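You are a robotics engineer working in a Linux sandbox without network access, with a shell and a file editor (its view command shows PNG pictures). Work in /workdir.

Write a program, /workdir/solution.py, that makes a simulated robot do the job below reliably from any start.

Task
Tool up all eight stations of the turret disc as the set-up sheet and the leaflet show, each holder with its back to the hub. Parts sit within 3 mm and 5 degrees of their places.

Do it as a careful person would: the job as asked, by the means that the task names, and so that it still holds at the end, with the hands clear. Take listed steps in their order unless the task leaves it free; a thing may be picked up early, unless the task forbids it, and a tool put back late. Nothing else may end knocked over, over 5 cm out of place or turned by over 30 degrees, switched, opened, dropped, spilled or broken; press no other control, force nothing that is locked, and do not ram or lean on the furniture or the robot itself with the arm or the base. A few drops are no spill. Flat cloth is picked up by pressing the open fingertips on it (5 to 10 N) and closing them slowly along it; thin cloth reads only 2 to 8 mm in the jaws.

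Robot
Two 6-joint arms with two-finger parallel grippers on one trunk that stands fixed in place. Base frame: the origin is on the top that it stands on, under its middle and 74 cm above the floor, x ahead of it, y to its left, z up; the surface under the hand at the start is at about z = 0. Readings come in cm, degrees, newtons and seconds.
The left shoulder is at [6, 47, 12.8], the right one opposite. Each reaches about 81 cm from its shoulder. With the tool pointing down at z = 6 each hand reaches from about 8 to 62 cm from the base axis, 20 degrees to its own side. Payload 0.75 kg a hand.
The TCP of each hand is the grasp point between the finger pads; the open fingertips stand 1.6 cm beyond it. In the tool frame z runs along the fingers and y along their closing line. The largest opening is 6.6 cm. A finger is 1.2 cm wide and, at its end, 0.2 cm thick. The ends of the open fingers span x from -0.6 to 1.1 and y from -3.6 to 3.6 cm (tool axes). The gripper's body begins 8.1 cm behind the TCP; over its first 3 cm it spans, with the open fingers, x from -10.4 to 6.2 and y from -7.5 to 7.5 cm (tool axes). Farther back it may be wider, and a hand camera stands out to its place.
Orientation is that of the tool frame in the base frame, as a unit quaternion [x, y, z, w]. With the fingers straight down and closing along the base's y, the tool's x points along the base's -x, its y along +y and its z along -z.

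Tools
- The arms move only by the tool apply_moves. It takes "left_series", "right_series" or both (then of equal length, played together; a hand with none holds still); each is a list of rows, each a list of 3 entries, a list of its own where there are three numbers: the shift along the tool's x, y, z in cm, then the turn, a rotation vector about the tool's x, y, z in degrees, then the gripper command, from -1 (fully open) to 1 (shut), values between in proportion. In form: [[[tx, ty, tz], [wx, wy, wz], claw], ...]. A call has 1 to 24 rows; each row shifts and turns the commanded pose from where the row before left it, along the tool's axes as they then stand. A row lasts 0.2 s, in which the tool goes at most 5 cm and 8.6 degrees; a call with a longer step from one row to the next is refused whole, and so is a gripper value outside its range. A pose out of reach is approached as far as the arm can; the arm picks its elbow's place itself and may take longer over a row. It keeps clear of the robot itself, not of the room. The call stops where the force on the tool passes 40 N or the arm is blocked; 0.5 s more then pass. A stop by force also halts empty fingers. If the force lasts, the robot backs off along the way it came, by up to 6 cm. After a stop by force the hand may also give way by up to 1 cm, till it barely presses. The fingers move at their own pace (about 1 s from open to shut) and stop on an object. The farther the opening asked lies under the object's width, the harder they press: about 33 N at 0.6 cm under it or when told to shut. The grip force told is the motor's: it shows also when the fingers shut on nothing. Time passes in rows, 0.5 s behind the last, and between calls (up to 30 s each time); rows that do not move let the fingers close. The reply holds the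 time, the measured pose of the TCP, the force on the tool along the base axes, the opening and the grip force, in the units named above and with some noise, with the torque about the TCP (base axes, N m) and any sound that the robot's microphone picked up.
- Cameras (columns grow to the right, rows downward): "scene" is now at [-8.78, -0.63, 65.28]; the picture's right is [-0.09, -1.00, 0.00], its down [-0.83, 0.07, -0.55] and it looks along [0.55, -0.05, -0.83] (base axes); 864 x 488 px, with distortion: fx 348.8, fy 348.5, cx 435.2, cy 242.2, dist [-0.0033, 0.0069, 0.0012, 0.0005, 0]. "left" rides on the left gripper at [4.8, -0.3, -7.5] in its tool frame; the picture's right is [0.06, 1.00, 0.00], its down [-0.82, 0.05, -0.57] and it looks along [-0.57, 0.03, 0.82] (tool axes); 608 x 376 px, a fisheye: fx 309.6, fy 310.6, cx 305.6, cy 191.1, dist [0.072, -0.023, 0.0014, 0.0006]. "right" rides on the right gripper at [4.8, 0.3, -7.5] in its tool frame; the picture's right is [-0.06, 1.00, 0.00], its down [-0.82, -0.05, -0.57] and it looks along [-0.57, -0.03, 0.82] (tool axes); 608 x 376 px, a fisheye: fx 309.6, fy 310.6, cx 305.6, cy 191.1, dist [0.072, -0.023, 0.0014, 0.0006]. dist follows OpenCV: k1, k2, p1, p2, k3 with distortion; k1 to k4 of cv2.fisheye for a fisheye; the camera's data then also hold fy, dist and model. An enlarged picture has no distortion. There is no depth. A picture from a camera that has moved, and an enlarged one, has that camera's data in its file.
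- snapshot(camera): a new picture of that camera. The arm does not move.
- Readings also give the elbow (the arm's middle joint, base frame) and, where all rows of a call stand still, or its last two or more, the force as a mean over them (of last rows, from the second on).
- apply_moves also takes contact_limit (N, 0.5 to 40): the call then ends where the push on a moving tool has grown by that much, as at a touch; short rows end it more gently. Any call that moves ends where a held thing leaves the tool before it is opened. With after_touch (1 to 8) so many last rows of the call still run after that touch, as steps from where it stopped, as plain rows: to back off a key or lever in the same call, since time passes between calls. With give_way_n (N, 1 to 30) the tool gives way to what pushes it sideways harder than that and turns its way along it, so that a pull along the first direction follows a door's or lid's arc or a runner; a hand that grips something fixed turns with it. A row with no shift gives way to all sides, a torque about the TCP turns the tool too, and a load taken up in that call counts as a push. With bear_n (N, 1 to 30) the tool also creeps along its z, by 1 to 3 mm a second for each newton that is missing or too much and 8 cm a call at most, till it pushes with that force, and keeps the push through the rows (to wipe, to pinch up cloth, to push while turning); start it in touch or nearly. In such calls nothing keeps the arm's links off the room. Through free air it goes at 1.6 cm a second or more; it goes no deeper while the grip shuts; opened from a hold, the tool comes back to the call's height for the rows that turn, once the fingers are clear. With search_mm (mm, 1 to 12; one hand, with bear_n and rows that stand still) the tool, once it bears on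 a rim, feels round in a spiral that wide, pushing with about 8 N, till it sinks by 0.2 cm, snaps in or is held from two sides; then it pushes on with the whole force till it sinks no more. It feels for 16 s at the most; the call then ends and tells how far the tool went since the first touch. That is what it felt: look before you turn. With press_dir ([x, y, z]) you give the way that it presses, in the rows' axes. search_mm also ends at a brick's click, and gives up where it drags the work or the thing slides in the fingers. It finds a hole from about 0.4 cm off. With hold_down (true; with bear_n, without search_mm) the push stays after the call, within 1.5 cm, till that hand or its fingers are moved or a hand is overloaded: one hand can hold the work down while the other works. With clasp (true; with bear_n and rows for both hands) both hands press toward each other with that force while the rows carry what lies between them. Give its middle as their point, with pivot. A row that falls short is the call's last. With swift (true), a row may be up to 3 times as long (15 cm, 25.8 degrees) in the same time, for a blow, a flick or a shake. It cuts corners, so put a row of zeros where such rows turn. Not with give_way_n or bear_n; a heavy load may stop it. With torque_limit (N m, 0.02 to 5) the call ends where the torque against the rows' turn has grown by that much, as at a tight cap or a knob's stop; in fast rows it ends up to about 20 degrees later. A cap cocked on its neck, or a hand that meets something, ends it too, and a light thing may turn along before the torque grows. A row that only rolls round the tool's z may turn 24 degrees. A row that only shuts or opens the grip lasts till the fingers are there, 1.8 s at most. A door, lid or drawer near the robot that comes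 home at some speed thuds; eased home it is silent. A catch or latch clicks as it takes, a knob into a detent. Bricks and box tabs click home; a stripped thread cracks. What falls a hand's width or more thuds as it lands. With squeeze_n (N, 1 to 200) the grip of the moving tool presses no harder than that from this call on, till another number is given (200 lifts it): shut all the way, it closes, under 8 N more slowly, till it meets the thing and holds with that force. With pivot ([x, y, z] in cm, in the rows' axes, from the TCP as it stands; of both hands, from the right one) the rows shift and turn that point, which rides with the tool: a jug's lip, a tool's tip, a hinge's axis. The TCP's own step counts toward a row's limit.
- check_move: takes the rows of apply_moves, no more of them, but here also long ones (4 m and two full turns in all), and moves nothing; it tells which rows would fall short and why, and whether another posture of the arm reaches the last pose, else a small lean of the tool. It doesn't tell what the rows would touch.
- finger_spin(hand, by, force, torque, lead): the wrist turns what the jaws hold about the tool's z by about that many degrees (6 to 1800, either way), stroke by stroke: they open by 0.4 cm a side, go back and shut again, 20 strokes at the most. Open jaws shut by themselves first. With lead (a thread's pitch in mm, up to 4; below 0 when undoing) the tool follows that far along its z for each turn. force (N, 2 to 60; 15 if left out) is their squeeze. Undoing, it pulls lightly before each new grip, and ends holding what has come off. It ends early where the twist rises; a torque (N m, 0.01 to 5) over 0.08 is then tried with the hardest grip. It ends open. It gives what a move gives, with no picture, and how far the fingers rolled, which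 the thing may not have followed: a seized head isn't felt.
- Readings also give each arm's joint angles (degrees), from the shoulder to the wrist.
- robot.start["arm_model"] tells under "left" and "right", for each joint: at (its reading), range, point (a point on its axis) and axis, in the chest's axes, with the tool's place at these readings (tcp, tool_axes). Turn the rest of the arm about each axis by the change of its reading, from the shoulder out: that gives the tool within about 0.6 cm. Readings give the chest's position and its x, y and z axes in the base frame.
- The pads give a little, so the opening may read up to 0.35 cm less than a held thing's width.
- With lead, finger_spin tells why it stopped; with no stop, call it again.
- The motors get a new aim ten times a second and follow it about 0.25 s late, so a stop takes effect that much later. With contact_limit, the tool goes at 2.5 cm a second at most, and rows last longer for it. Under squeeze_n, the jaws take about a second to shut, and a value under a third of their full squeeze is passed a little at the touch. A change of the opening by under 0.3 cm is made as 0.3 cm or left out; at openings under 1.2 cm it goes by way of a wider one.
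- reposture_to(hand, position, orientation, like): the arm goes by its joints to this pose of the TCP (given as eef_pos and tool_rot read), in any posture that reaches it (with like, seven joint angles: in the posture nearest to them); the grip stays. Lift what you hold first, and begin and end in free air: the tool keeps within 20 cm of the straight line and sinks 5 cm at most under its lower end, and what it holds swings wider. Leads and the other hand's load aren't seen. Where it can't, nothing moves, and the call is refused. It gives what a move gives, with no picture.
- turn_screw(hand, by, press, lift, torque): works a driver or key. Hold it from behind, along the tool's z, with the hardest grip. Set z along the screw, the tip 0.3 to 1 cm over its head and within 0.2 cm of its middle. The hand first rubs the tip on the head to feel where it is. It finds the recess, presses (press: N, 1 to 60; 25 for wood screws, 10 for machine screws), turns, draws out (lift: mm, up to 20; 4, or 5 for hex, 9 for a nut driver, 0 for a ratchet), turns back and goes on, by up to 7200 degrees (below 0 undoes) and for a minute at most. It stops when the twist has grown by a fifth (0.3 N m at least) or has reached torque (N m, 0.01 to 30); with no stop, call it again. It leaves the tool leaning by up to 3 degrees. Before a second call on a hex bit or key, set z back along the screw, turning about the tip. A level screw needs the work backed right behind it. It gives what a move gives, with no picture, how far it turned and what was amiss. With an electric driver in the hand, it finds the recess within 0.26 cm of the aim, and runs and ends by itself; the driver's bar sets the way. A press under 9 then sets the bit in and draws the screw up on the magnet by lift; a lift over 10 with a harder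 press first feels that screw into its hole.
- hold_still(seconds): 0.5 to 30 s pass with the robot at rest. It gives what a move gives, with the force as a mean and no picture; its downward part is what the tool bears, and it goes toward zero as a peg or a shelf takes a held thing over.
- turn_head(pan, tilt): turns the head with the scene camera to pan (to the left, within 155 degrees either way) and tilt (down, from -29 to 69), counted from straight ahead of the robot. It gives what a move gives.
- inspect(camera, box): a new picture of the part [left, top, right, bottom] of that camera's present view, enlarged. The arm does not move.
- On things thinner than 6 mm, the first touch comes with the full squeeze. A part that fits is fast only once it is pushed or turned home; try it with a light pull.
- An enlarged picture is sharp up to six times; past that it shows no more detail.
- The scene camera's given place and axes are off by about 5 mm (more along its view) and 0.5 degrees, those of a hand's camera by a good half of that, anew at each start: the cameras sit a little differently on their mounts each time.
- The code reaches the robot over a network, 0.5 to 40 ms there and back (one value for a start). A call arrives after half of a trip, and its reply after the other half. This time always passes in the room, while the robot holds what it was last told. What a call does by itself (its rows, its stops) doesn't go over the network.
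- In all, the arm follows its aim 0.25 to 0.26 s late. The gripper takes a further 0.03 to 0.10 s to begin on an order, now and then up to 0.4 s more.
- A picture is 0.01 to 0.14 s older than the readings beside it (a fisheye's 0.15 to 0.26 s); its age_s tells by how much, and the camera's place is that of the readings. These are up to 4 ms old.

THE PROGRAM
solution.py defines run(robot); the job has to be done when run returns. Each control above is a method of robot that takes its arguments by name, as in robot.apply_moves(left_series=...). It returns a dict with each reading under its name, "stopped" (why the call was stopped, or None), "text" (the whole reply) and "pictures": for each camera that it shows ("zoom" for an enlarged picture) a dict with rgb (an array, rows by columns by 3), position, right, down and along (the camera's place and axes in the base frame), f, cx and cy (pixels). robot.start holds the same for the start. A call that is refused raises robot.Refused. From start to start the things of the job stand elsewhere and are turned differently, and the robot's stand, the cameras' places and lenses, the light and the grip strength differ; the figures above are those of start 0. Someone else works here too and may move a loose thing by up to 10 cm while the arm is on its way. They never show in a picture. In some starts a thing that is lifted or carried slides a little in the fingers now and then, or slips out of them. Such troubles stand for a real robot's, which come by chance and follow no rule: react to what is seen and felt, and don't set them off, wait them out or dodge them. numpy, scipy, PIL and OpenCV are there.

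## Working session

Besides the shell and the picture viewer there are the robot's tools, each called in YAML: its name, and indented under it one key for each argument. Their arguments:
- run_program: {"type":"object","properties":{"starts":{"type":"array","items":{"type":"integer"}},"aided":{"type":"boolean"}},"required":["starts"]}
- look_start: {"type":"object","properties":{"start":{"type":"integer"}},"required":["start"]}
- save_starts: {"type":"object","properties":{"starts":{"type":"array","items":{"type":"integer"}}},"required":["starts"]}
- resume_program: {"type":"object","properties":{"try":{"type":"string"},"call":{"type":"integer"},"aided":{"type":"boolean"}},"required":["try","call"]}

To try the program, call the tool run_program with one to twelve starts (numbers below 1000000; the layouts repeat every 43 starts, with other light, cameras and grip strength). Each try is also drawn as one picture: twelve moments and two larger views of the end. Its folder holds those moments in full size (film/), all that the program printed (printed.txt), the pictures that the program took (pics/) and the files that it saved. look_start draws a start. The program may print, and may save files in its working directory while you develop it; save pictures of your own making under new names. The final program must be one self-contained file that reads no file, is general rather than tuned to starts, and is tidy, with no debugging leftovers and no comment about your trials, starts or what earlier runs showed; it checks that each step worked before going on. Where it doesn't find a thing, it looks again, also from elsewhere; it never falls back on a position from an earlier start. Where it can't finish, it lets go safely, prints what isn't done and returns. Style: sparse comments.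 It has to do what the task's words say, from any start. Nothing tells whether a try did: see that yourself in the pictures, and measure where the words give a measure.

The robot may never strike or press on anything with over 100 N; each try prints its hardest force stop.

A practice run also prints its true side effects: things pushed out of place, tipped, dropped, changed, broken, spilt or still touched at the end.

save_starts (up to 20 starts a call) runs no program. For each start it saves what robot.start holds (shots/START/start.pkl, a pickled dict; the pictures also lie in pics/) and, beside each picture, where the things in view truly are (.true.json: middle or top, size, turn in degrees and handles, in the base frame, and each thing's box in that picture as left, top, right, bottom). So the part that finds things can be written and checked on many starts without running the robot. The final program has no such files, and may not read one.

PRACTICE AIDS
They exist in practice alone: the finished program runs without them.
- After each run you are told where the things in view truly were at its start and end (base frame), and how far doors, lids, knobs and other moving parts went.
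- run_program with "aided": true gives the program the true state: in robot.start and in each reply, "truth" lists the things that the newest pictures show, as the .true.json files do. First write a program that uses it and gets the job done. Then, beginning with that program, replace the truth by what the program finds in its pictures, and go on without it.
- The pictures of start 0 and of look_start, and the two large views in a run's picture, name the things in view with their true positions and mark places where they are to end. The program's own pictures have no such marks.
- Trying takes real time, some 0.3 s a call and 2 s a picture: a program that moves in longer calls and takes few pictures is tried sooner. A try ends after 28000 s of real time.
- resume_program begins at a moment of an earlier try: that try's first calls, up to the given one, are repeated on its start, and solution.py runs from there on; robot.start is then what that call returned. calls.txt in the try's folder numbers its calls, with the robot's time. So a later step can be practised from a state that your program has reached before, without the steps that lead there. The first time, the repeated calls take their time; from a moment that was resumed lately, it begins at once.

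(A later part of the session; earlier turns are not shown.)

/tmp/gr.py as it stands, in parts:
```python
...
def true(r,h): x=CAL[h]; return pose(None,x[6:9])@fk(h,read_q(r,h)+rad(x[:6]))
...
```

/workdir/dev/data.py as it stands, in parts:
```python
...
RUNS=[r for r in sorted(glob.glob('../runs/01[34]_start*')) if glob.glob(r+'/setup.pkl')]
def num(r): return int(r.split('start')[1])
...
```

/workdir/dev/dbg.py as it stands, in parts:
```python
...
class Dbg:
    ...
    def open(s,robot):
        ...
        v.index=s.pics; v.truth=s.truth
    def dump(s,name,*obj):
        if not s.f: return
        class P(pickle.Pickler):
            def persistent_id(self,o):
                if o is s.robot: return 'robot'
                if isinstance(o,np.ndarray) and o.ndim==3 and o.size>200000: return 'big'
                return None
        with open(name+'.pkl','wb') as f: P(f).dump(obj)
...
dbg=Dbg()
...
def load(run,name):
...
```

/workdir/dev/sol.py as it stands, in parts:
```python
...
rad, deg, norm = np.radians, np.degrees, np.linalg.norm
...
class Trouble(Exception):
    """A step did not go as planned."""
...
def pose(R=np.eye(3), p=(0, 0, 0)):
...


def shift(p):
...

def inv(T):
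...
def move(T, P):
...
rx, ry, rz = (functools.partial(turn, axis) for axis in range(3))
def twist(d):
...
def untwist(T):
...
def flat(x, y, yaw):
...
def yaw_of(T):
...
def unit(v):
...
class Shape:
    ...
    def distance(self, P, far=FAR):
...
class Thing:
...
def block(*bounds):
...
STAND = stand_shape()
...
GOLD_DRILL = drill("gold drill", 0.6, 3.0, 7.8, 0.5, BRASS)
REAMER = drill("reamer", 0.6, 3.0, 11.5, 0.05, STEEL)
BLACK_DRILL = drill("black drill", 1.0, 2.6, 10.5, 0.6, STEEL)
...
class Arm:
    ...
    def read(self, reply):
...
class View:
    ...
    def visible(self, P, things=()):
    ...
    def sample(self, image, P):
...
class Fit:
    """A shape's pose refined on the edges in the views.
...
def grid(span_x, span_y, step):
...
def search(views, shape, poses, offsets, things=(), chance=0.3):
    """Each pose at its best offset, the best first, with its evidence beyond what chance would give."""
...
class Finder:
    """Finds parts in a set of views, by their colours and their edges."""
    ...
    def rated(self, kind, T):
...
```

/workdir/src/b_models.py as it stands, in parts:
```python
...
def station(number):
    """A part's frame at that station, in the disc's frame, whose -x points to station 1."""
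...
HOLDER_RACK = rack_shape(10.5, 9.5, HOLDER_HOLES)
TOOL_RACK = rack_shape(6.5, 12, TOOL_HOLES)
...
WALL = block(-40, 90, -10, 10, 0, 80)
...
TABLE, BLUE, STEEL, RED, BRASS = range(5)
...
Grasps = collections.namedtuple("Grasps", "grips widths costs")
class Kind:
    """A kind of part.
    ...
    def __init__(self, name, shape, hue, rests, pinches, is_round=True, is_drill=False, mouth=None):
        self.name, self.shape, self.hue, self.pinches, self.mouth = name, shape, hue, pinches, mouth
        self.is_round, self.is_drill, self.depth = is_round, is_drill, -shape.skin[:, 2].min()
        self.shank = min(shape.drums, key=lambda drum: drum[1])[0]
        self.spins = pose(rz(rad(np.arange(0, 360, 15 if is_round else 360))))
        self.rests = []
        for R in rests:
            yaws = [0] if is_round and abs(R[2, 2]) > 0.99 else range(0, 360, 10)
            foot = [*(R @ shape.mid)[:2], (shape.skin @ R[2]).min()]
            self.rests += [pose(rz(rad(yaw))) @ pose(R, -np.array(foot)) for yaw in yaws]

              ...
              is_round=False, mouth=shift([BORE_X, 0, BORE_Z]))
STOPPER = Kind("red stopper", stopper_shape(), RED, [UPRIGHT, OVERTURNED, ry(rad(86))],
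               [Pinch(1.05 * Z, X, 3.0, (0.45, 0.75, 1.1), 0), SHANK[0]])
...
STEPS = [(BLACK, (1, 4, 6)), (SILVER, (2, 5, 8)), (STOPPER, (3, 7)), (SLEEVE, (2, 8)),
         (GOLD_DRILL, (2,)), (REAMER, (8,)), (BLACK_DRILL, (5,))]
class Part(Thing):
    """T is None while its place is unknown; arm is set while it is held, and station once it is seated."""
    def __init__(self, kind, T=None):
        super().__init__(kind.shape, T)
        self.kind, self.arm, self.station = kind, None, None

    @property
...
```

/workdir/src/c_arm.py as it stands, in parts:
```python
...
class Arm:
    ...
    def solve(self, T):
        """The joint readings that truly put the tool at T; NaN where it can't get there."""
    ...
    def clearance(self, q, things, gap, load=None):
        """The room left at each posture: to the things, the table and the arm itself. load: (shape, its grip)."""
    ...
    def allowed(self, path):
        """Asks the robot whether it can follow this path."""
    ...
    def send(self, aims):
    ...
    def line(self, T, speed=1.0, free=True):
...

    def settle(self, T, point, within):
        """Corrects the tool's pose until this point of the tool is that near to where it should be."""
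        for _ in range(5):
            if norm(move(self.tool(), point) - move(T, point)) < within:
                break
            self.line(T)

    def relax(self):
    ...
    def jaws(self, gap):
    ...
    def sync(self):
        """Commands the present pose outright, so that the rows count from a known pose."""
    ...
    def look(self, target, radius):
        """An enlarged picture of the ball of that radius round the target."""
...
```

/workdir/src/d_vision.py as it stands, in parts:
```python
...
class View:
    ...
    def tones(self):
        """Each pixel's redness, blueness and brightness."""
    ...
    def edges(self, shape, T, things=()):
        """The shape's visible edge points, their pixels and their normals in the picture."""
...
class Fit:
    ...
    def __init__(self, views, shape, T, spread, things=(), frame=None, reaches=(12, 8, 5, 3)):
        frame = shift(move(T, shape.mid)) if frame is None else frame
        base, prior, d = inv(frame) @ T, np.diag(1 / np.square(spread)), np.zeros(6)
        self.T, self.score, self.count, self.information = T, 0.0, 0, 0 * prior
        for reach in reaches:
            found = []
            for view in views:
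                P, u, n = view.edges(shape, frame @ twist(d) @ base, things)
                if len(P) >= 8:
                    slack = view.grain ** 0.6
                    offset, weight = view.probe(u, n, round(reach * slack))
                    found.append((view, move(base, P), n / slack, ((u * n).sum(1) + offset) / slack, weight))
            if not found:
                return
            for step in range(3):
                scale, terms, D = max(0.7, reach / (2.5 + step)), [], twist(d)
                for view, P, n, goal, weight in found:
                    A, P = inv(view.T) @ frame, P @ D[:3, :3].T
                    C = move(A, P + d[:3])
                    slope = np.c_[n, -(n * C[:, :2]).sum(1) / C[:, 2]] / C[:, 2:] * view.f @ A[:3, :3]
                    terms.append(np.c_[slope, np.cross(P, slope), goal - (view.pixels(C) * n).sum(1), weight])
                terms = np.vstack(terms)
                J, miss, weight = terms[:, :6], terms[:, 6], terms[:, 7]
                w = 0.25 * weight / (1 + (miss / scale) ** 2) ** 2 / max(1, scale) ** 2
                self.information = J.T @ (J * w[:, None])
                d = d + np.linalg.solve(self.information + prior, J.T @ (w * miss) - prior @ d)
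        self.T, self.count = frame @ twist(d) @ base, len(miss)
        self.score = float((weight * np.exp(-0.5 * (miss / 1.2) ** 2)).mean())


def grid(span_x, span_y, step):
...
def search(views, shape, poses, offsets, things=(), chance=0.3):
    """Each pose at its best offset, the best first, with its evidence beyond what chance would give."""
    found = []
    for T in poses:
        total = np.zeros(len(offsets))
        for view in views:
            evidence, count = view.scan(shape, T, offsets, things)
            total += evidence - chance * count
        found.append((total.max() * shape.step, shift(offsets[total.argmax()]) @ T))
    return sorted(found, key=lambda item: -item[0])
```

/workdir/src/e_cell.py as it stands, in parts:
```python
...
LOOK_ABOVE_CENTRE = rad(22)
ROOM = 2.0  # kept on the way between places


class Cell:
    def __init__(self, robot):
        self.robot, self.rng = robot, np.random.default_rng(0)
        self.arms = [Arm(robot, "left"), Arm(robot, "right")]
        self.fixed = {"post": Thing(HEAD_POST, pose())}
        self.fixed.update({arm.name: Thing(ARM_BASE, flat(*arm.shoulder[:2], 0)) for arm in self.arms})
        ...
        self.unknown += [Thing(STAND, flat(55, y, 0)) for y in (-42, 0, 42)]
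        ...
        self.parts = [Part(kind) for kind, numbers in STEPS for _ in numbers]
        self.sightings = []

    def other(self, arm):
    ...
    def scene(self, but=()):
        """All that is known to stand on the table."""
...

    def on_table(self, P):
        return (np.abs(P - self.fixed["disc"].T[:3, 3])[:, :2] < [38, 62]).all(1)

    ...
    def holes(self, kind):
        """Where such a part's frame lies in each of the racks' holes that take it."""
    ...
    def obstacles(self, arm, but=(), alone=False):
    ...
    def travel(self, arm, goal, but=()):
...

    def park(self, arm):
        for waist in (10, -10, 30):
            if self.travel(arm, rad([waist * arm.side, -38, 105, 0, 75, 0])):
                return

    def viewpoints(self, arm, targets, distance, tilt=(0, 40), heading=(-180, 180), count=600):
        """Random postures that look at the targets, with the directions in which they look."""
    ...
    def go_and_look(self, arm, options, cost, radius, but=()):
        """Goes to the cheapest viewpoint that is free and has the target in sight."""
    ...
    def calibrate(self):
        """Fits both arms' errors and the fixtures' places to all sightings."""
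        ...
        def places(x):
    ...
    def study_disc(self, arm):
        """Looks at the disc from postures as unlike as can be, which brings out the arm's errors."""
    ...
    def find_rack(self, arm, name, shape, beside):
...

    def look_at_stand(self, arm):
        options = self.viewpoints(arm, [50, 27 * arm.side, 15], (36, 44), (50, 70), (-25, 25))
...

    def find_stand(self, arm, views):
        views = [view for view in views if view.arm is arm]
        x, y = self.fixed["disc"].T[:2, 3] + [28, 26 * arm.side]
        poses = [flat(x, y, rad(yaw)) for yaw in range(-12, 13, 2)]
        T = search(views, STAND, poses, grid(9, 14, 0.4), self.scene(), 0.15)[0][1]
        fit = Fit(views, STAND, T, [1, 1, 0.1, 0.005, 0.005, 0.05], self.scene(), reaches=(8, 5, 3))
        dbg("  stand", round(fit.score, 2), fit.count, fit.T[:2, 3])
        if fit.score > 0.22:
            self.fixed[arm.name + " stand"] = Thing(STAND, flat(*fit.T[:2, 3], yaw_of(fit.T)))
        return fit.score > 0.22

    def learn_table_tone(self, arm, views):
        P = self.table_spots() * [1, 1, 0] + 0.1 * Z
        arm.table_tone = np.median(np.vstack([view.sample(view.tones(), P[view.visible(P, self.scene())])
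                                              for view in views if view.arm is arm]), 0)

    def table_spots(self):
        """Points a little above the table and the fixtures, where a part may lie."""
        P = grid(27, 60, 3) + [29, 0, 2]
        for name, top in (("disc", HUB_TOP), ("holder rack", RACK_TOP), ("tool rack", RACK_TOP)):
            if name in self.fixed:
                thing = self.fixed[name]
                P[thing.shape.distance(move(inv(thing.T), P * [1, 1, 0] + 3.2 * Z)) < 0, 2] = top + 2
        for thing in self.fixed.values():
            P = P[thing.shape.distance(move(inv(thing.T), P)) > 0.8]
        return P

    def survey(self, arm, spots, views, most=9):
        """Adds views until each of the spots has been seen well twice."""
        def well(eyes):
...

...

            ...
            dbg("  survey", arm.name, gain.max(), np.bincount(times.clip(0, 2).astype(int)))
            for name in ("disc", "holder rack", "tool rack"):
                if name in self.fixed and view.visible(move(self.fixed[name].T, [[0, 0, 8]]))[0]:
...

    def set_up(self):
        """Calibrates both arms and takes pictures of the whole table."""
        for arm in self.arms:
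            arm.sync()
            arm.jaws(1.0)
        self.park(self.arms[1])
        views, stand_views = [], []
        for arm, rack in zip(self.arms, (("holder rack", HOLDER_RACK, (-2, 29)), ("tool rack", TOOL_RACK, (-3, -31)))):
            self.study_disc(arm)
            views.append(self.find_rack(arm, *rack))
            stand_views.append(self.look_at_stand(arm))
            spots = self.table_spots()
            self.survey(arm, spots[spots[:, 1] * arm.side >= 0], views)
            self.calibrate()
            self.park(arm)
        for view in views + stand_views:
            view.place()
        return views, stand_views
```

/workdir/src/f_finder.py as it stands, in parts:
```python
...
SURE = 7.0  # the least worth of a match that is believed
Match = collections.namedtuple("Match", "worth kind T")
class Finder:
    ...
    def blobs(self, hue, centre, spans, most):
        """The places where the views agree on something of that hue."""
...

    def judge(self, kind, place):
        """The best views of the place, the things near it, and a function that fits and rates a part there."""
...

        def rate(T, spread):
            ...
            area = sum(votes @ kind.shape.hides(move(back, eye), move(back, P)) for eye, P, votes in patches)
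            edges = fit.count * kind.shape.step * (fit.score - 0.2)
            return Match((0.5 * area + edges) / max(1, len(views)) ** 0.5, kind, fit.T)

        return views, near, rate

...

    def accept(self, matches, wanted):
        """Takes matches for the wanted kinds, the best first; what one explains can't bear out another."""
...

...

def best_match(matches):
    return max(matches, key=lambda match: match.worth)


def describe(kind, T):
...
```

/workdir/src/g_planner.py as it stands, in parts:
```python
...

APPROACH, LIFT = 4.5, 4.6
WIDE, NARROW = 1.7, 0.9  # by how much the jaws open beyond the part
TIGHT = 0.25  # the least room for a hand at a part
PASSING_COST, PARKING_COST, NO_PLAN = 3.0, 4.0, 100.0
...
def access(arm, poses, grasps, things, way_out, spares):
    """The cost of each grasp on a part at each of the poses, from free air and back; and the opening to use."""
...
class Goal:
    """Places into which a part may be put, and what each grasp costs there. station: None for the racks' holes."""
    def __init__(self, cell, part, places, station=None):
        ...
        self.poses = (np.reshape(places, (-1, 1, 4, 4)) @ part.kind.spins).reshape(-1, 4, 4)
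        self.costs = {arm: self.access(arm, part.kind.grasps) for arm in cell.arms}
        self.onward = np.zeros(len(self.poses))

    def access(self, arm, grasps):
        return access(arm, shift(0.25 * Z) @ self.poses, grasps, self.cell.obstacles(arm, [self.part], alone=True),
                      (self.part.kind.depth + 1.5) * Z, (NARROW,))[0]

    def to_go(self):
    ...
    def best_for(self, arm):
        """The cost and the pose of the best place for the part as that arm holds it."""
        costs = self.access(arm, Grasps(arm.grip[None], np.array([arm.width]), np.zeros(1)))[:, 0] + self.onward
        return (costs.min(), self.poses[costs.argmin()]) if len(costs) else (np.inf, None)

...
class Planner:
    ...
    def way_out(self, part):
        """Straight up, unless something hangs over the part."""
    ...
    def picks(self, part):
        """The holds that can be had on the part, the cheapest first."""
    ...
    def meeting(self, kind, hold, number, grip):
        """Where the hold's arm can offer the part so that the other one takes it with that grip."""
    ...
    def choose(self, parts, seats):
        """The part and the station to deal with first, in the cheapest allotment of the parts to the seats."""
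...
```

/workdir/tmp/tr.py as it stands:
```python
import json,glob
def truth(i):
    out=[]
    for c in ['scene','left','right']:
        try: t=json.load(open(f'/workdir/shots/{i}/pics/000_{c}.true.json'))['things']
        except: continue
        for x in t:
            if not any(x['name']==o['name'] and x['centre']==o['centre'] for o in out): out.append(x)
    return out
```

```bash
cd /workdir; ls shots shots/2 shots/2/pics; python3 - <<'EOF'
import pickle,numpy as np,glob
for n in list(range(0,43,3))+[2,11,19]:
    try: s=pickle.load(open(f'shots/{n}/start.pkl','rb'))
    except Exception as e: print(n,e); continue
    p=s['pictures']['scene']; print(n,np.round(p['position'],1),np.round(p['along'],2),round(p['f']),p['rgb'].shape,s.get('head pan, tilt'))
print(s.keys())
EOF
```

```text
shots:
0
1
10
11
12
129
13
130
14
15
16
17
18
19
2
20
21
22
23
24
25
26
27
28
29
3
30
31
32
33
34
35
36
37
38
39
4
40
41
42
43
44
45
46
47
48
49
5
50
6
7
8
86
87
88
89
9

shots/2:
pics
start.pkl

shots/2/pics:
000_left.json
000_left.png
000_left.true.json
000_right.json
000_right.png
000_right.true.json
000_scene.json
000_scene.png
000_scene.true.json
0 [-8.8 -0.6 65.3] [ 0.55 -0.05 -0.83] 349 (488, 864, 3) [-5.0, 56.5]
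3 [-138.1  -45.7  148.1] [ 0.77  0.19 -0.61] 650 (488, 864, 3) None
6 [-168.5  -87.   116. ] [ 0.84  0.36 -0.42] 650 (488, 864, 3) None
9 [-9.  -0.8 65. ] [ 0.52 -0.06 -0.85] 338 (488, 864, 3) [-6.9, 58.6]
12 [-9.2  0.2 64.8] [ 0.49  0.01 -0.87] 317 (488, 864, 3) [1.3, 60.6]
15 [-138.4  -41.6  146. ] [ 0.77  0.23 -0.59] 650 (488, 864, 3) None
18 [-56.2 -89.3 146.8] [ 0.46  0.46 -0.76] 650 (488, 864, 3) None
21 [-9.  -0.6 65. ] [ 0.52 -0.05 -0.85] 296 (488, 864, 3) [-5.2, 58.6]
24 [-9.3  0.4 64.8] [ 0.49  0.03 -0.87] 345 (488, 864, 3) [3.2, 60.8]
27 [-9.5 -0.7 64.5] [ 0.46 -0.05 -0.89] 386 (488, 864, 3) [-5.8, 62.7]
30 [-9.1 -0.3 64.9] [ 0.51 -0.02 -0.86] 317 (488, 864, 3) [-2.7, 59.5]
33 [-9.  -0.1 65.1] [ 0.53 -0.01 -0.85] 346 (488, 864, 3) [-0.8, 58.3]
36 [-159.   -62.9  154.8] [ 0.77  0.28 -0.57] 650 (488, 864, 3) None
39 [-167.1  -41.6  119.8] [ 0.87  0.18 -0.46] 650 (488, 864, 3) None
42 [-168.4  -82.5  102.3] [ 0.86  0.35 -0.36] 650 (488, 864, 3) None
2 [-156.4  -48.8   90.5] [ 0.89  0.25 -0.38] 650 (488, 864, 3) None
11 [-144.   -79.6   86.8] [ 0.87  0.37 -0.34] 650 (488, 864, 3) None
19 [-180.5  -71.7   87.7] [ 0.88  0.35 -0.32] 650 (488, 864, 3) None
dict_keys(['stopped', 'text', 'time_s', 'left_eef_pos', 'left_tool_rot', 'left_wrist_force', 'left_moment', 'left_finger_gap', 'left_grasp_force', 'left_joint angles', 'left_elbow', 'right_eef_pos', 'right_tool_rot', 'right_wrist_force', 'right_moment', 'right_finger_gap', 'right_grasp_force', 'right_joint angles', 'right_elbow', 'chest position', 'chest axes', 'pictures', 'arm_model'])
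```

```bash
cd /workdir; python3 - <<'EOF'
import re
s=open('src/e_cell.py').read()
a=s.index('    def look_at_stand'); b=s.index('    def learn_table_tone')
s=s[:a]+'''    def find_stand(self, arm, views):
        """Finds the leaflet's or the sheet's stand behind the rack, by the border of its paper."""
        x, y = self.fixed["disc"].T[:2, 3] + [28, 32 * arm.side]
        poses = [flat(x, y + dy, rad(yaw)) for yaw in range(-20, 21, 2) for dy in range(-16, 17, 8)]
        border = STAND.marks[:, :3]
        outward = 0.45 * unit(np.cross(STAND.marks[:, 3:6], [-26.5, 0, 9.65]))
        outward *= np.sign(((border - border.mean(0)) * outward).sum(1))[:, None]

        def contrast(T):
            inner, outer = move(T, border - outward), move(T, border + outward)
            seen = np.array([view.visible(inner, self.scene()) & view.visible(outer, self.scene()) for view in views])
            step = np.array([(view.sample(view.log, inner) / 480 - view.sample(view.log, outer) / 480).mean(1)
                             for view in views])
            return ((step.clip(-1, 1) * seen).sum(0) / seen.sum(0).clip(1)).sum()

        for attempt in range(3):
            for heading in ((-35, -10), (10, 35)):
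                options = self.viewpoints(arm, [50, 30 * arm.side, 15], (36, 46), (45, 70), heading, 1500)
                views.append(self.go_and_look(arm, options, self.rng.uniform(0, 0.2, len(options[0])), 44))
            found = search(views, STAND, poses, grid(9, 4, 0.4), self.scene(), 0.15)[:16]
            T = max(found, key=lambda item: item[0] + 1.5 * contrast(item[1]))[1]
            fit = Fit(views, STAND, T, [1, 1, 0.1, 0.005, 0.005, 0.05], self.scene(), reaches=(8, 5, 3))
            dbg("  stand", round(fit.score, 2), fit.count, round(contrast(fit.T)), fit.T[:2, 3], dbg.true("leaflet", "set-up sheet"))
            if fit.score > 0.22 and contrast(fit.T) > 15:
                self.fixed[arm.name + " stand"] = Thing(STAND, flat(*fit.T[:2, 3], yaw_of(fit.T)))
                return
        raise Trouble("a stand behind the racks was not found")

'''+s[b:]
open('/tmp/e_new.py','w').write(s)
EOF
cd dev; export OPENBLAS_NUM_THREADS=1; cat > t_dr2.py <<'EOF'
from data import *
for r in RUNS:
    cell,views,sv=load(r,'setup'); cell.parts=[]
    for a in cell.arms: cell.learn_table_tone(a,views)
    F=Finder(cell,views)
    print(num(r),[[round(F.rated(k,shift(h)).worth,1) for h in cell.holes(k)] for k in (GOLD_DRILL,REAMER,BLACK_DRILL)],[round(F.rated(k,shift(cell.holes(k)[0]+[-3.5,0,0])).worth,1) for k in (GOLD_DRILL,REAMER,BLACK_DRILL)])
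EOF
python3 t_dr2.py
```

```text
0 [[np.float64(8.7), np.float64(6.0)], [np.float64(6.6), np.float64(13.2)], [np.float64(27.1)]] [np.float64(-4.2), np.float64(-5.5), np.float64(-11.3)]
1 [[np.float64(7.6), np.float64(4.6)], [np.float64(5.2), np.float64(12.1)], [np.float64(17.0)]] [np.float64(-5.1), np.float64(-7.6), np.float64(-10.4)]
10 [[np.float64(10.7), np.float64(4.0)], [np.float64(5.6), np.float64(12.5)], [np.float64(23.2)]] [np.float64(-5.8), np.float64(-6.8), np.float64(-11.4)]
19 [[np.float64(8.0), np.float64(6.4)], [np.float64(5.9), np.float64(14.4)], [np.float64(23.5)]] [np.float64(-5.8), np.float64(-6.0), np.float64(-11.4)]
2 [[np.float64(7.9), np.float64(5.2)], [np.float64(7.9), np.float64(9.0)], [np.float64(14.2)]] [np.float64(-3.2), np.float64(-4.1), np.float64(-9.7)]
14 [[np.float64(10.6), np.float64(3.9)], [np.float64(8.4), np.float64(7.6)], [np.float64(20.1)]] [np.float64(-5.7), np.float64(-4.4), np.float64(-7.5)]
16 [[np.float64(11.7), np.float64(6.2)], [np.float64(8.4), np.float64(13.9)], [np.float64(17.0)]] [np.float64(-5.8), np.float64(-8.1), np.float64(-9.6)]
21 [[np.float64(4.9), np.float64(4.1)], [np.float64(3.8), np.float64(6.9)], [np.float64(21.0)]] [np.float64(-6.3), np.float64(-8.6), np.float64(-5.7)]
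30 [[np.float64(9.3), np.float64(7.9)], [np.float64(8.4), np.float64(14.1)], [np.float64(26.0)]] [np.float64(-4.5), np.float64(-7.1), np.float64(-10.8)]
40 [[np.float64(10.6), np.float64(5.5)], [np.float64(6.7), np.float64(14.9)], [np.float64(24.9)]] [np.float64(-5.6), np.float64(-7.1), np.float64(-12.2)]
5 [[np.float64(8.1), np.float64(4.8)], [np.float64(6.2), np.float64(11.0)], [np.float64(21.8)]] [np.float64(-6.5), np.float64(-9.4), np.float64(-11.0)]
```

```bash
cd /workdir; cp /tmp/e_new.py src/e_cell.py; python3 - <<'EOF'
s=open('src/e_cell.py').read()
a=s.index('    def set_up(self):')
s=s[:a]+'''    def set_up(self):
        """Calibrates both arms, finds the fixtures and returns views of the whole table."""
        for arm in self.arms:
            arm.sync()
            arm.jaws(1.0)
        self.park(self.arms[1])
        views = []
        for arm, rack in zip(self.arms, (("holder rack", HOLDER_RACK, (-2, 29)), ("tool rack", TOOL_RACK, (-3, -31)))):
            self.study_disc(arm)
            self.walls = [Thing(WALL, flat(0, self.fixed["disc"].T[1, 3] + y, 0)) for y in (-91, 91)]
            own, spots = [self.find_rack(arm, *rack)], self.table_spots()
            self.survey(arm, spots[spots[:, 1] * arm.side >= 0], own)
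            self.calibrate()
            for view in own:
                view.place()
            self.find_stand(arm, list(own))
            self.learn_table_tone(arm, own)
            self.park(arm)
            views += own
        for view in views:
            view.place()
        self.unknown = []
        return views
'''
s=s.replace('''        arm.table_tone = np.median(np.vstack([view.sample(view.tones(), P[view.visible(P, self.scene())])
                                              for view in views if view.arm is arm]), 0)''','''        arm.table_tone = np.median(np.vstack([view.sample(view.tones(), P[view.visible(P, self.scene())])
                                              for view in views]), 0)''')
s=s.replace('''    def park(self, arm):
        for waist in (10, -10, 30):
            if self.travel(arm, rad([waist * arm.side, -38, 105, 0, 75, 0])):
                return
''','''    def park(self, arm):
        postures = [rad([waist * arm.side, -38, 105, 0, 75, 0]) for waist in (10, -10, 30)]
        return any(np.abs(q - arm.q).max() < 0.1 for q in postures) or any(self.travel(arm, q) for q in postures)
''')
open('src/e_cell.py','w').write(s)

s=open('src/f_finder.py').read()
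a=s.index('    def accept(self'); b=s.index('def best_match')
s=s[:a]+'''    def accept(self, matches, wanted, least):
        """Takes matches for the wanted kinds, the best first; what one explains can't bear out another."""
        found = []
        while matches and best_match(matches).worth > least:
            best = best_match(matches)
            found.append(best)
            wanted.remove(best.kind)
            self.things.append(Part(best.kind, best.T))
            matches = [match for match in matches if match.worth > least and match.kind in wanted and match is not best
                       and clearance(match.kind.shape, match.T[None], best.kind.shape, best.T)[0] > -0.4]
            matches = [self.rated(match.kind, match.T) if norm((match.T - best.T)[:3, 3]) < 11 else match
                       for match in matches]
        return found

    def parts(self, kinds, centre, spans):
        """Up to one match for each entry of kinds."""
        wanted, matches = list(kinds), []
        found = self.accept([self.rated(kind, shift(hole)) for kind in kinds if kind.is_drill
                             for hole in self.cell.holes(kind) if (np.abs(hole - centre)[:2] < spans).all()], wanted, 2.5)
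        for hue in (STEEL, RED, BRASS):
            alike = [kind for kind in wanted if kind.hue == hue]
            for place in self.blobs(hue, centre, spans, 2 * len(alike) + 3) if alike else []:
                matches += [self.match(kind, place) for kind in dict.fromkeys(alike)]
        return found + self.accept(matches, wanted, SURE)


'''+s[b:]
s=s.replace('''            edges = fit.count * kind.shape.step * (fit.score - 0.2)
            return Match((0.5 * area + edges) / max(1, len(views)) ** 0.5, kind, fit.T)
''','''            worth = (0.5 * area + min(fit.worth, 6 + 3 * area)) / max(1, len(views)) ** 0.5
            return Match(worth if self.possible(kind, fit.T) else 0, kind, fit.T)
''')
s=s.replace('''    def judge(self, kind, place):''','''    def possible(self, kind, T):
        """Whether the part stays out of the table and the fixtures, but for its shank."""
        P = kind.shape.skin
        P = move(T, P[P[:, 2] > 0.8] if T[2, 2] > 0.9 else P)
        return P[:, 2].min() > -0.8 and all(t.shape.distance(move(inv(t.T), P)).min() > -0.9 for t in self.cell.fixed.values())

    def judge(self, kind, place):''')
s=s.replace("min(fit.worth, 6 + 3 * area)","fit.worth")
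open('src/f_finder.py','w').write(s)

s=open('src/d_vision.py').read()
s=s.replace("self.T, self.score, self.count, self.information = T, 0.0, 0, 0 * prior","self.T, self.score, self.count, self.worth, self.information = T, 0.0, 0, 0.0, 0 * prior")
s=s.replace('''        self.score = float((weight * np.exp(-0.5 * (miss / 1.2) ** 2)).mean())
''','''        self.score = float((weight * np.exp(-0.5 * (miss / 1.2) ** 2)).mean())
        self.worth = self.count * shape.step * (self.score - 0.2)
''')
s=s.replace('''    return sorted(found, key=lambda item: -item[0])
''','''    return sorted(found, key=lambda item: -item[0])


def refit(view, shape, T, guesses, offsets, spread, things, frame=None):
    """The fit from T, unless one from the guesses and offsets is clearly better."""
    first, *others = (Fit([view], shape, start, spread, things, frame)
                      for _, start in [(0, T)] + search([view], shape, guesses, offsets, things)[:3])
    return max([first] + [fit for fit in others if fit.worth > 1.06 * first.worth + 0.2], key=lambda fit: fit.worth)
''')
open('src/d_vision.py','w').write(s)

s=open('src/b_models.py').read()
s=s.replace('''        self.rests = []
''','''        self.lookalikes = [pose()]
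        self.rests = []
''')
s=s.replace('''STOPPER = Kind(''','''SILVER.lookalikes.append(flat(0.8, 0, np.pi))
STOPPER = Kind(''')
open('src/b_models.py','w').write(s)
EOF
cat > src/h_job.py <<'EOF'


# ---------------------------------------------------------------- handling the parts

HOVER = 1.5  # of a shank's end over its hole


def turned(T, point, axis, degrees):
    return [shift(point) @ twist([0, 0, 0, *rad(angle) * axis]) @ shift(-point) @ T for angle in degrees]


class Hands:
    """Picks parts up, passes them on and puts them into holes, each time by a close look."""

    def __init__(self, cell):
        self.cell = cell

    def go(self, arm, T):
        q = arm.solve(T)
        if np.isnan(q[0]) or not self.cell.travel(arm, q):
            arm.failed.append(q)
            raise Trouble(f"the {arm.name} arm finds no way")

    def see_loose(self, arm, part, T):
        """The pose of a part that should be at about T, as this arm sees it."""
        kind, centre = part.kind, move(T, part.shape.mid)
        view = self.cell.look(arm, centre, part.shape.radius + 1.5)
        guesses = [guess for alike in kind.lookalikes for guess in turned(T @ alike, centre, Z, (-8, 0, 8))]
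        spread = [0.4] * 3 + [0.1] * 3 if part.arm else [0.4, 0.4, 0.25, 0.04, 0.04, 0.1]
        fit = refit(view, kind.shape, T, guesses, grid(1.2, 1.2, 0.15), spread, self.cell.scene([part]))
        worth = Finder(self.cell, [view], [part]).rated(kind, fit.T).worth
        dbg("  see loose", round(fit.score, 2), fit.count, round(worth, 1), dbg.delta(T, fit.T), dbg.true_near(centre))
        dbg.draw("loose", view, (kind.shape, fit.T))
        return fit.T if fit.score > 0.22 and (worth > 2 or part.arm) else None

    def see_held(self, view, part):
        """Measures how the part sits in the fingers, where it can slide and turn about their closing line."""
        arm, tool = part.arm, part.arm.tool(view.q)
        T = tool @ inv(arm.grip)
        guesses = [guess for alike in part.kind.lookalikes
                   for guess in turned(T @ alike, tool[:3, 3], tool[:3, 1], range(-32, 33, 4))]
        fit = refit(view, part.shape, T, guesses, grid(1.2, 1.2, 0.15) @ tool[:3, [0, 2, 1]].T,
                    [0.3, 0.1, 0.3, 0.04, 0.12, 0.04], [], tool)
        dbg("  see held", round(fit.score, 2), fit.count, dbg.delta(inv(arm.grip), inv(tool) @ fit.T))
        dbg.draw("held", view, (part.shape, fit.T))
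        if fit.score > 0.2:
            arm.grip = inv(fit.T) @ tool
        part.T = tool @ inv(arm.grip)

    def check_load(self, part):
        arm = part.arm
        self.see_held(self.cell.look(arm, move(arm.tool() @ inv(arm.grip), part.shape.mid), part.shape.radius + 1.5), part)

    def see_place(self, view, goal, place, part):
        """The place as this view shows it, which takes out what is left of the arm's errors there."""
        things, frame = [t for t in self.cell.scene() if isinstance(t, Part)] + [part], shift(place[:3, 3])
        fixture = min((self.cell.fixed[name] for name in FIXTURES), key=lambda t: norm((t.T - place)[:2, 3]))
        fit = refit(view, fixture.shape, fixture.T, [fixture.T], grid(0.6, 0.6, 0.15), [0.25] * 3 + [0.012] * 3, things, frame)
        seen = fit.T @ inv(fixture.T) if fit.score > 0.25 else pose()
        dbg("  see place", round(fit.score, 2), fit.count, dbg.delta(place, seen @ place))
        dbg.draw("place", view, (fixture.shape, fit.T), (part.shape, part.T))
        for host in self.cell.stacks.get(goal.station, []):
            if host is not part:
                fit = Fit([view], host.shape, seen @ host.T, [0.1, 0.1, 0.08, 0.008, 0.008, 0.04],
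                          [t for t in things if t is not host], frame, (9, 6, 4, 3))
                dbg("  see host", round(fit.score, 2), fit.count, dbg.delta(seen @ place, fit.T @ inv(host.T) @ place))
                dbg.draw("host", view, (host.shape, fit.T), (part.shape, part.T))
                if fit.score > 0.25:
                    seen = shift(move(fit.T @ inv(host.T), place[:3, 3]) - move(seen, place[:3, 3])) @ seen
        return seen @ place

    def take(self, part, hold):
        """Closes the hold's hand on the part. False where it lies so differently that the plan is void."""
        arm, giver = hold.arm, part.arm
        planned = hold.T @ hold.grip
        self.go(arm, planned @ shift(-APPROACH * Z))
        arm.jaws(hold.opening)
        T = self.see_loose(arm, part, hold.T)
        if T is None and not giver:
            part.lose()
        if T is None:
            raise Trouble(f"the {part.kind.name} is not where it was")
        tool = T @ hold.grip
        off = untwist(inv(planned) @ tool)
        if not giver:
            part.T = T
        if norm(off[3:]) > rad(25 if giver else 9) or norm(off[:3]) > (2 if giver else 1):
            return False
        q = arm.solve(tool)
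        if np.isnan(q[0]) or not arm.allowed([q]):
            arm.failed.append(arm.solve(planned))
            return False
        arm.settle(tool @ shift(-2.8 * Z), 0 * Z, 0.15)
        arm.line(tool, free=False)
        arm.settle(tool, 0 * Z, 0.15, 2)
        d = untwist(inv(tool) @ arm.tool())
        arm.jaws(0)
        dbg("  grip", round(hold.width, 2), arm.gap, d[:3], deg(d[3:]), dbg.delta(tool, arm.tool()), arm.force)
        if not -0.55 < arm.gap - hold.width < 0.45:
            self.let_go(arm, hold.opening)
            raise Trouble(f"the {arm.name} hand missed the {part.kind.name}")
        arm.load, arm.grip, arm.width = part, hold.grip @ twist(d * [1, 0, 1, 0, 1, 0]), arm.gap
        part.arm = arm
        return True

    def let_go(self, arm, opening):
        arm.load = None
        arm.jaws(opening)
        arm.line(arm.tool() @ shift(-APPROACH * Z), 1.5, free=False)

    def pick(self, part, hold, way_out):
        arm = hold.arm
        self.cell.park(self.cell.other(arm))
        if self.take(part, hold):
            arm.line(shift(way_out) @ arm.tool(), free=False)
            self.check_load(part)

    def pass_on(self, part, meeting):
        giver, taker = part.arm, meeting.hold.arm
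        self.cell.park(taker)
        self.go(giver, giver.tool(meeting.q))
        giver.settle(giver.tool(meeting.q), 0 * Z, 0.3)
        self.check_load(part)
        off = untwist(inv(meeting.hold.T) @ part.T)
        if norm(off[:3]) < 0.8 and norm(off[3:]) < rad(10) and self.take(part, meeting.hold._replace(T=part.T)):
            self.let_go(giver, giver.width + NARROW)
            self.cell.park(giver)
            self.check_load(part)

    def put(self, part, goal):
        """Puts the part into the best of the goal's places. False where it has shifted too far in the fingers."""
        arm, depth = part.arm, part.kind.depth
        self.cell.park(self.cell.other(arm))
        place = goal.best_for(arm)[1]

        def tool_at(T, height):
            return shift(height * T[:3, 2]) @ T @ arm.grip

        def push_to(T, height):
            arm.line(tool_at(T, height), free=False)
            reached = inv(T) @ arm.tool() @ inv(arm.grip)
            dbg("  push", round(height, 2), move(reached, -depth * Z) + depth * Z, deg(untwist(reached)[3:]), arm.force)
            return reached[2, 3]

        self.go(arm, tool_at(place, depth + HOVER))
        for attempt in range(6):
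            for height in (0.7, 0.35):
                view = self.cell.look(arm, place[:3, 3] + 2 * Z, 9)
                self.see_held(view, part)
                if goal.cost_of(arm, place) == np.inf:
                    return False
                seen = self.see_place(view, goal, place, part)
                seen = shift(0.15 * (attempt > 1) * rz(1.6 * attempt)[:, 0]) @ seen
                arm.settle(tool_at(seen, depth + height), move(inv(arm.grip), -depth * Z), 0.06)
            for height in np.linspace(depth - 0.8, -0.6, 4):
                reached = push_to(seen, height)
                if reached > height + 0.5:
                    break
            if reached < 0.35:
                break
            arm.line(tool_at(seen, depth + HOVER), free=False)
        else:
            raise Trouble(f"the {part.kind.name} does not go into its hole")
        arm.relax()
        part.arm, part.T = None, place
        self.let_go(arm, arm.width + NARROW)
        view = self.cell.look(arm, place[:3, 3] + 2 * Z, 9)
        self.check_seat(view, part, goal, place)
        return True

    def check_seat(self, view, part, goal, place):
        seen = self.see_place(view, goal, place, part)
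        fit = refit(view, part.shape, seen, [seen], np.outer(np.arange(0, 3, 0.1), Z), [0.06, 0.06, 0.3, 0.015, 0.015, 0.1],
                    self.cell.scene([part]), seen)
        off = untwist(inv(seen) @ fit.T)
        dbg("  seat", round(fit.score, 2), fit.count, off[:3], deg(off[3:]), dbg.true_near(part.centre))
        dbg.draw("seat", view, (part.shape, fit.T))
        if goal.station:
            part.station = goal.station
            self.cell.stacks[goal.station].append(part)


# ---------------------------------------------------------------- the job

class Job:
    def __init__(self, robot):
        self.cell = Cell(robot)
        self.planner, self.hands = Planner(self.cell), Hands(self.cell)

    def find(self, views, centre, spans):
        lost = [part for part in self.cell.parts if part.T is None]
        for match in Finder(self.cell, views).parts([part.kind for part in lost], centre, spans):
            part = min((p for p in lost if p.kind is match.kind and p.T is None),
                       key=lambda p: norm(p.last_seen - match.T[:3, 3]))
            part.T = match.T
            dbg("found", match.kind.name, round(match.worth), describe(match.kind, match.T))

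    def search(self, centre, spans):
        """Takes new views of that part of the table and looks for the lost parts in them."""
        cell, views = self.cell, []
        spots = cell.table_spots()
        spots = spots[(np.abs(spots - centre)[:, :2] <= spans).all(1)]
        cell.unknown = [Thing(block(-spans[0], spans[0], -spans[1], spans[1], 0, 8), shift(centre * [1, 1, 0]))]
        try:
            for arm in cell.arms:
                own = spots[spots[:, 1] * arm.side >= 0] if abs(centre[1]) < 8 else spots[:len(spots) * (centre[1] * arm.side > 0)]
                if len(own):
                    cell.park(cell.other(arm))
                    arm.jaws(1.0)
                    cell.survey(arm, own, views)
        finally:
            cell.unknown = []
        self.find(views, centre, spans)

    def find_lost(self):
        for part in self.cell.parts:
            if part.T is None and part.last_seen.any():
                self.search(part.last_seen, (14, 14))
        if any(part.T is None for part in self.cell.parts):
            self.search(*self.cell.table_area())

    def next_step(self):
        for kind, numbers in STEPS:
            empty = [n for n in numbers if not any(part.kind is kind for part in self.cell.stacks[n])]
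            if empty:
                return kind, empty
        return None

    def deliver(self, kind, numbers):
        parts = [part for part in self.cell.parts if part.kind is kind and not part.station and part.T is not None]
        if not parts:
            raise Trouble(f"no {kind.name} was found")
        part, number = self.planner.choose(parts, {number: self.cell.seat(number) for number in numbers})
        goal = Goal(self.cell, part, self.cell.seat(number), number)
        for _ in range(10):
            plan = self.planner.plan(part, self.planner.picks(part), goal)
            dbg("PLAN", kind.name, number, describe(kind, part.T), dbg.plan(plan))
            if plan.first is None:
                raise Trouble(f"there is no way to bring the {kind.name} to station {number}")
            if not part.arm:
                self.hands.pick(part, plan.first, self.planner.way_out(part))
            elif plan.meeting:
                self.hands.pass_on(part, plan.meeting)
            else:
                self.hands.put(part, plan.goal)
            if part.station:
                return
        raise Trouble(f"the {kind.name} did not get to station {number}")

    def recover(self):
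        for arm in self.cell.arms:
            part = arm.load
            arm.send(arm.aim[None].repeat(3, 0))
            if part and arm.gap < min(arm.width - 0.6, 0.6):
                part.T, part.arm, arm.load = arm.tool() @ inv(arm.grip), None, None
                part.lose()
            elif part:
                arm.width = arm.gap
                self.hands.check_load(part)

    def run(self):
        self.find(self.cell.set_up(), *self.cell.table_area())
        dbg.dump("setup", self.cell)
        troubles = 0
        while self.next_step() and troubles < 8:
            try:
                if not any(arm.load for arm in self.cell.arms):
                    self.find_lost()
                self.deliver(*self.next_step())
            except Trouble as trouble:
                dbg("TROUBLE", trouble)
                troubles += 1
                self.recover()
        for arm in self.cell.arms:
            self.cell.park(arm)
        print("left:", self.next_step() and self.next_step()[0].name, "troubles", troubles)
EOF
cat > src/z_run.py <<'EOF'


def run(robot):
    cv2.setNumThreads(1)
    Job(robot).run()
EOF
python3 - <<'EOF'
s=open('/workdir/src/b_models.py').read()
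s=s.replace('''        self.kind, self.arm, self.station = kind, None, None
''','''        self.kind, self.arm, self.station, self.last_seen = kind, None, None, np.zeros(3)

    def lose(self):
        self.last_seen, self.T = self.centre, None
''')
open('/workdir/src/b_models.py','w').write(s)
s=open('/workdir/src/e_cell.py').read()
s=s.replace('''ROOM = 2.0  # kept on the way between places
''','''ROOM = 2.0  # kept on the way between places
FIXTURES = ("disc", "holder rack", "tool rack")
''')
s=s.replace('for name in ("disc", "holder rack", "tool rack"):','for name in FIXTURES:')
s=s.replace('''        self.sightings = []
''','''        self.stacks = {number: [] for number in range(1, 9)}
        self.sightings = []
''')
s=s.replace('''    def on_table(self, P):''','''    def seat(self, number):
        stack = self.stacks[number]
        return stack[-1].T @ stack[-1].kind.mouth if stack else self.fixed["disc"].T @ station(number)

    def table_area(self):
        return self.fixed["disc"].T[:3, 3] - 6 * X, (32, 60)

    def on_table(self, P):''')
open('/workdir/src/e_cell.py','w').write(s)
s=open('/workdir/src/c_arm.py').read()
s=s.replace('''    def settle(self, T, point, within):
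        """Corrects the tool's pose until this point of the tool is that near to where it should be."""
        for _ in range(5):
            if norm(move(self.tool(), point) - move(T, point)) < within:
                break
            self.line(T)
''','''    def settle(self, T, point, within, tries=5):
        """Corrects the tool's pose until this point of the tool is that near to where it should be."""
        for _ in range(tries):
            if norm(move(self.tool(), point) - move(T, point)) < within:
                break
            self.line(T)
        dbg("   settled", _, move(self.tool(), point) - move(T, point), deg(untwist(self.tool() @ inv(T))[3:]))
''')
open('/workdir/src/c_arm.py','w').write(s)
s=open('/workdir/src/g_planner.py').read()
s=s.replace('''    def access(self, arm, grasps):
        return access(arm, shift(0.25 * Z) @ self.poses, grasps, self.cell.obstacles(arm, [self.part], alone=True),
                      (self.part.kind.depth + 1.5) * Z, (NARROW,))[0]
''','''    def access(self, arm, poses, grasps):
        return access(arm, shift(0.25 * Z) @ poses, grasps, self.cell.obstacles(arm, [self.part], alone=True),
                      (self.part.kind.depth + HOVER) * Z, (NARROW,))[0]

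    def as_held(self, arm, poses):
        return self.access(arm, poses, Grasps(arm.grip[None], np.array([arm.width]), np.zeros(1)))[:, 0]
''')
s=s.replace("self.access(arm, part.kind.grasps) for arm","self.access(arm, self.poses, part.kind.grasps) for arm")
s=s.replace("costs = self.access(arm, Grasps(arm.grip[None], np.array([arm.width]), np.zeros(1)))[:, 0] + self.onward","costs = self.as_held(arm, self.poses) + self.onward")
s=s.replace("APPROACH, LIFT = 4.5, 4.6\n","APPROACH, LIFT = 4.5, 4.6\nHOVER = 1.5  # of a shank's end over its hole\n")
open('/workdir/src/g_planner.py','w').write(s)
s=open('/workdir/src/h_job.py').read()
s=s.replace("HOVER = 1.5  # of a shank's end over its hole\n\n\n","")
s=s.replace("goal.cost_of(arm, place) == np.inf","goal.as_held(arm, place[None])[0] == np.inf")
open('/workdir/src/h_job.py','w').write(s)
s=open('/workdir/dev/dbg.py').read()
s=s.replace('''    def dump(s,name''','''    def true(s,*names):
        return [(t['centre'],t['yaw']) for t in s.things() if t['name'] in names]
    def things(s):
        t=s.truth or []
        return t['things'] if isinstance(t,dict) else t
    def true_near(s,c):
        T=[t for t in s.things() if t['name'] not in('leaflet','set-up sheet')]
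        if not T: return ''
        t=min(T,key=lambda t:np.linalg.norm(np.array(t['centre'])-c)); return f"true {t['name'][:5]} {t['centre']} y{t['yaw']} t{t['tilt']}"
    def delta(s,A,B):
        import sol
        d=sol.untwist(sol.inv(A)@B); R=A[:3,:3]
        return f"d{(R@d[:3]).round(2)}{np.degrees(R@d[3:]).round(1)}"
    def plan(s,p):
        import sol
        def h(x):
            if x.T is None: return x.arm.name
            t=x.T@x.grip; return f"{x.arm.name} w{x.width:.1f} lean{np.degrees(np.arccos(-t[2,2])):.0f} c{x.cost:.1f}"
        if p.first is None: return 'NONE'
        return f"cost {p.cost:.1f} {h(p.first)}"+(f" > {h(p.meeting.hold)}" if p.meeting else '' if p.goal.station else ' PARK')
    def draw(s,label,view,*items):
        if not s.f: return
        import cv2
        k=400/view.size.max(); im=cv2.resize(view.rgb[:,:,::-1],None,fx=k,fy=k,interpolation=cv2.INTER_AREA)
        for (shape,T),c in zip(items,((0,255,0),(0,255,255),(255,0,255))):
            for p in view.edges(shape,T)[1]: cv2.circle(im,tuple(int(x) for x in ((p+.5)*k-.5).round()),0,c,-1)
        os.makedirs('ov',exist_ok=True); cv2.imwrite(f'ov/{view.index:03d}_{label}.png',im)
        s.rec.append(('view',label,view.index,view.arm.name,view.q,view.gap,view.T,view.f,view.centre,view.grain,[T for _,T in items]))
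    def dump(s,name''')
open('/workdir/dev/dbg.py','w').write(s)
EOF
python3 build.py; cd dev; python3 -c "import sol"
```

```text
(no output)
```

run_program:
  starts: [0,5,30]
  aided: true

```text
start 0: the program ran to its end; ended at 1261 s after 1192 calls; force stops 0; side effects: tu bore1 is still touched; picture: runs/019_start0/film.png
truly, at the start (base frame, cm): black turning holder middle [7.6, 22.1, 1.8], turned -159.0 degrees; black turning holder middle [30.0, 18.0, 3.6], turned -90.0 degrees; black turning holder middle [45.4, 26.8, 1.3], turned -84.0 degrees; silver boring holder middle [8.1, 33.1, 3.3], turned -87.0 degrees; silver boring holder middle [30.0, 29.1, 3.9], turned -90.0 degrees; silver boring holder middle [37.0, 29.1, 3.9], turned -90.0 degrees; red station stopper middle [28.9, -56.4, 2.4], turned 138.0 degrees; red station stopper middle [39.8, -35.0, 2.4], turned 64.0 degrees; brass sleeve middle [4.5, -19.8, 1.9], turned -5.0 degrees; brass sleeve middle [14.0, -26.9, 1.9], turned 56.0 degrees; gold spot drill middle [25.5, -39.0, 4.3], turned -90.0 degrees; long reamer middle [32.5, -39.0, 6.2], turned -90.0 degrees; thick black drill middle [32.5, -45.0, 5.7], turned -90.0 degrees; leaflet middle [61.4, 25.2, 13.3], turned -93.0 degrees; set-up sheet middle [57.6, -27.5, 13.3], turned -96.0 degrees
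truly, at the end (base frame, cm): black turning holder middle [20.6, -5.0, 7.0], turned 180.0 degrees; black turning holder middle [40.1, 3.0, 7.0], turned 45.0 degrees; black turning holder middle [40.0, -13.1, 7.0], turned -46.0 degrees; silver boring holder middle [8.1, 33.1, 3.3], turned -87.0 degrees; silver boring holder middle [33.6, 51.8, 35.9], turned -86.0 degrees; silver boring holder middle [25.1, 1.9, 7.3], turned 135.0 degrees; red station stopper middle [28.9, -56.4, 2.4], turned 138.0 degrees; red station stopper middle [39.8, -35.0, 2.4], turned 64.0 degrees; brass sleeve middle [4.5, -19.8, 1.9], turned -5.0 degrees; brass sleeve middle [14.0, -26.9, 1.9], turned 56.0 degrees; gold spot drill middle [25.5, -39.0, 4.3], turned -90.0 degrees; long reamer middle [32.5, -39.0, 6.2], turned -90.0 degrees; thick black drill middle [32.5, -45.0, 5.7], turned -90.0 degrees; set-up sheet middle [57.6, -27.5, 13.3], turned -96.0 degrees
left: silver holder troubles 8

start 5: the program ran to its end; ended at 337 s after 294 calls; force stops 0; side effects: none; picture: runs/019_start5/film.png
truly, at the start (base frame, cm): black turning holder middle [31.8, 52.1, 1.8], turned 126.0 degrees; black turning holder middle [35.0, 23.0, 3.6], turned -90.0 degrees; black turning holder middle [49.1, 30.6, 1.8], turned -86.0 degrees; silver boring holder middle [6.2, 26.4, 3.3], turned 58.0 degrees; silver boring holder middle [35.0, 34.1, 3.9], turned -90.0 degrees; silver boring holder middle [42.0, 34.1, 3.9], turned -90.0 degrees; red station stopper middle [16.8, -17.4, 2.4], turned -125.0 degrees; red station stopper middle [24.0, -14.6, 2.4], turned -2.0 degrees; brass sleeve middle [50.6, 15.1, 1.9], turned 174.0 degrees; brass sleeve middle [21.6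, -27.4, 1.9], turned -67.0 degrees; gold spot drill middle [30.5, -34.0, 4.3], turned -90.0 degrees; long reamer middle [37.5, -34.0, 6.2], turned -90.0 degrees; thick black drill middle [37.5, -40.0, 5.7], turned -90.0 degrees; leaflet middle [67.0, 23.4, 13.3], turned -92.0 degrees; set-up sheet middle [60.9, -23.8, 13.3], turned -89.0 degrees
truly, at the end (base frame, cm): black turning holder middle [31.8, 52.1, 1.8], turned 126.0 degrees; black turning holder middle [35.0, 23.0, 3.6], turned -90.0 degrees; black turning holder middle [49.1, 30.6, 1.8], turned -86.0 degrees; silver boring holder middle [6.2, 26.4, 3.3], turned 58.0 degrees; silver boring holder middle [35.0, 34.1, 3.9], turned -90.0 degrees; silver boring holder middle [42.0, 34.1, 3.9], turned -90.0 degrees; red station stopper middle [16.8, -17.4, 2.4], turned -125.0 degrees; red station stopper middle [24.0, -14.6, 2.4], turned -2.0 degrees; brass sleeve middle [50.6, 15.1, 1.9], turned 174.0 degrees; brass sleeve middle [21.6, -27.4, 1.9], turned -67.0 degrees; gold spot drill middle [30.5, -34.0, 4.3], turned -90.0 degrees; long reamer middle [37.5, -34.0, 6.2], turned -90.0 degrees; thick black drill middle [37.5, -40.0, 5.7], turned -90.0 degrees
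left: black holder troubles 8

start 30: the program ran to its end; ended at 862 s after 764 calls; force stops 0; side effects: tu bore0 is still touched; picture: runs/019_start30/film.png
truly, at the start (base frame, cm): black turning holder middle [18.5, 32.3, 2.8], turned 8.0 degrees; black turning holder middle [30.0, 28.0, 3.6], turned -90.0 degrees; black turning holder middle [46.8, 36.6, 1.8], turned 82.0 degrees; silver boring holder middle [23.0, 39.1, 3.9], turned -90.0 degrees; silver boring holder middle [30.0, 39.1, 3.9], turned -90.0 degrees; silver boring holder middle [44.0, 18.7, 3.3], turned 170.0 degrees; red station stopper middle [40.9, -34.5, 2.4], turned -114.0 degrees; red station stopper middle [13.4, -19.2, 2.4], turned -113.0 degrees; brass sleeve middle [45.3, -27.9, 1.9], turned 33.0 degrees; brass sleeve middle [41.5, -19.4, 1.9], turned -18.0 degrees; gold spot drill middle [25.5, -29.0, 4.3], turned -90.0 degrees; long reamer middle [32.5, -29.0, 6.2], turned -90.0 degrees; thick black drill middle [32.5, -35.0, 5.7], turned -90.0 degrees; set-up sheet middle [60.3, -21.7, 13.3], turned -86.0 degrees; leaflet middle [59.8, 36.0, 13.3], turned -86.0 degrees
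truly, at the end (base frame, cm): black turning holder middle [40.0, 13.1, 7.0], turned 45.0 degrees; black turning holder middle [20.6, 5.0, 7.0], turned 180.0 degrees; black turning holder middle [40.1, -3.0, 7.0], turned -45.0 degrees; silver boring holder middle [35.0, 51.6, 34.0], turned -159.0 degrees; silver boring holder middle [25.1, -2.0, 7.3], turned -135.0 degrees; silver boring holder middle [44.0, 18.7, 3.3], turned 170.0 degrees; red station stopper middle [40.9, -34.5, 2.4], turned -114.0 degrees; red station stopper middle [13.4, -19.2, 2.4], turned -113.0 degrees; brass sleeve middle [45.3, -27.9, 1.9], turned 33.0 degrees; brass sleeve middle [41.5, -19.4, 1.9], turned -18.0 degrees; gold spot drill middle [25.5, -29.0, 4.3], turned -90.0 degrees; long reamer middle [32.5, -29.0, 6.2], turned -90.0 degrees; thick black drill middle [32.5, -35.0, 5.7], turned -90.0 degrees; leaflet middle [59.8, 36.0, 13.3], turned -86.0 degrees
left: silver holder troubles 8
```

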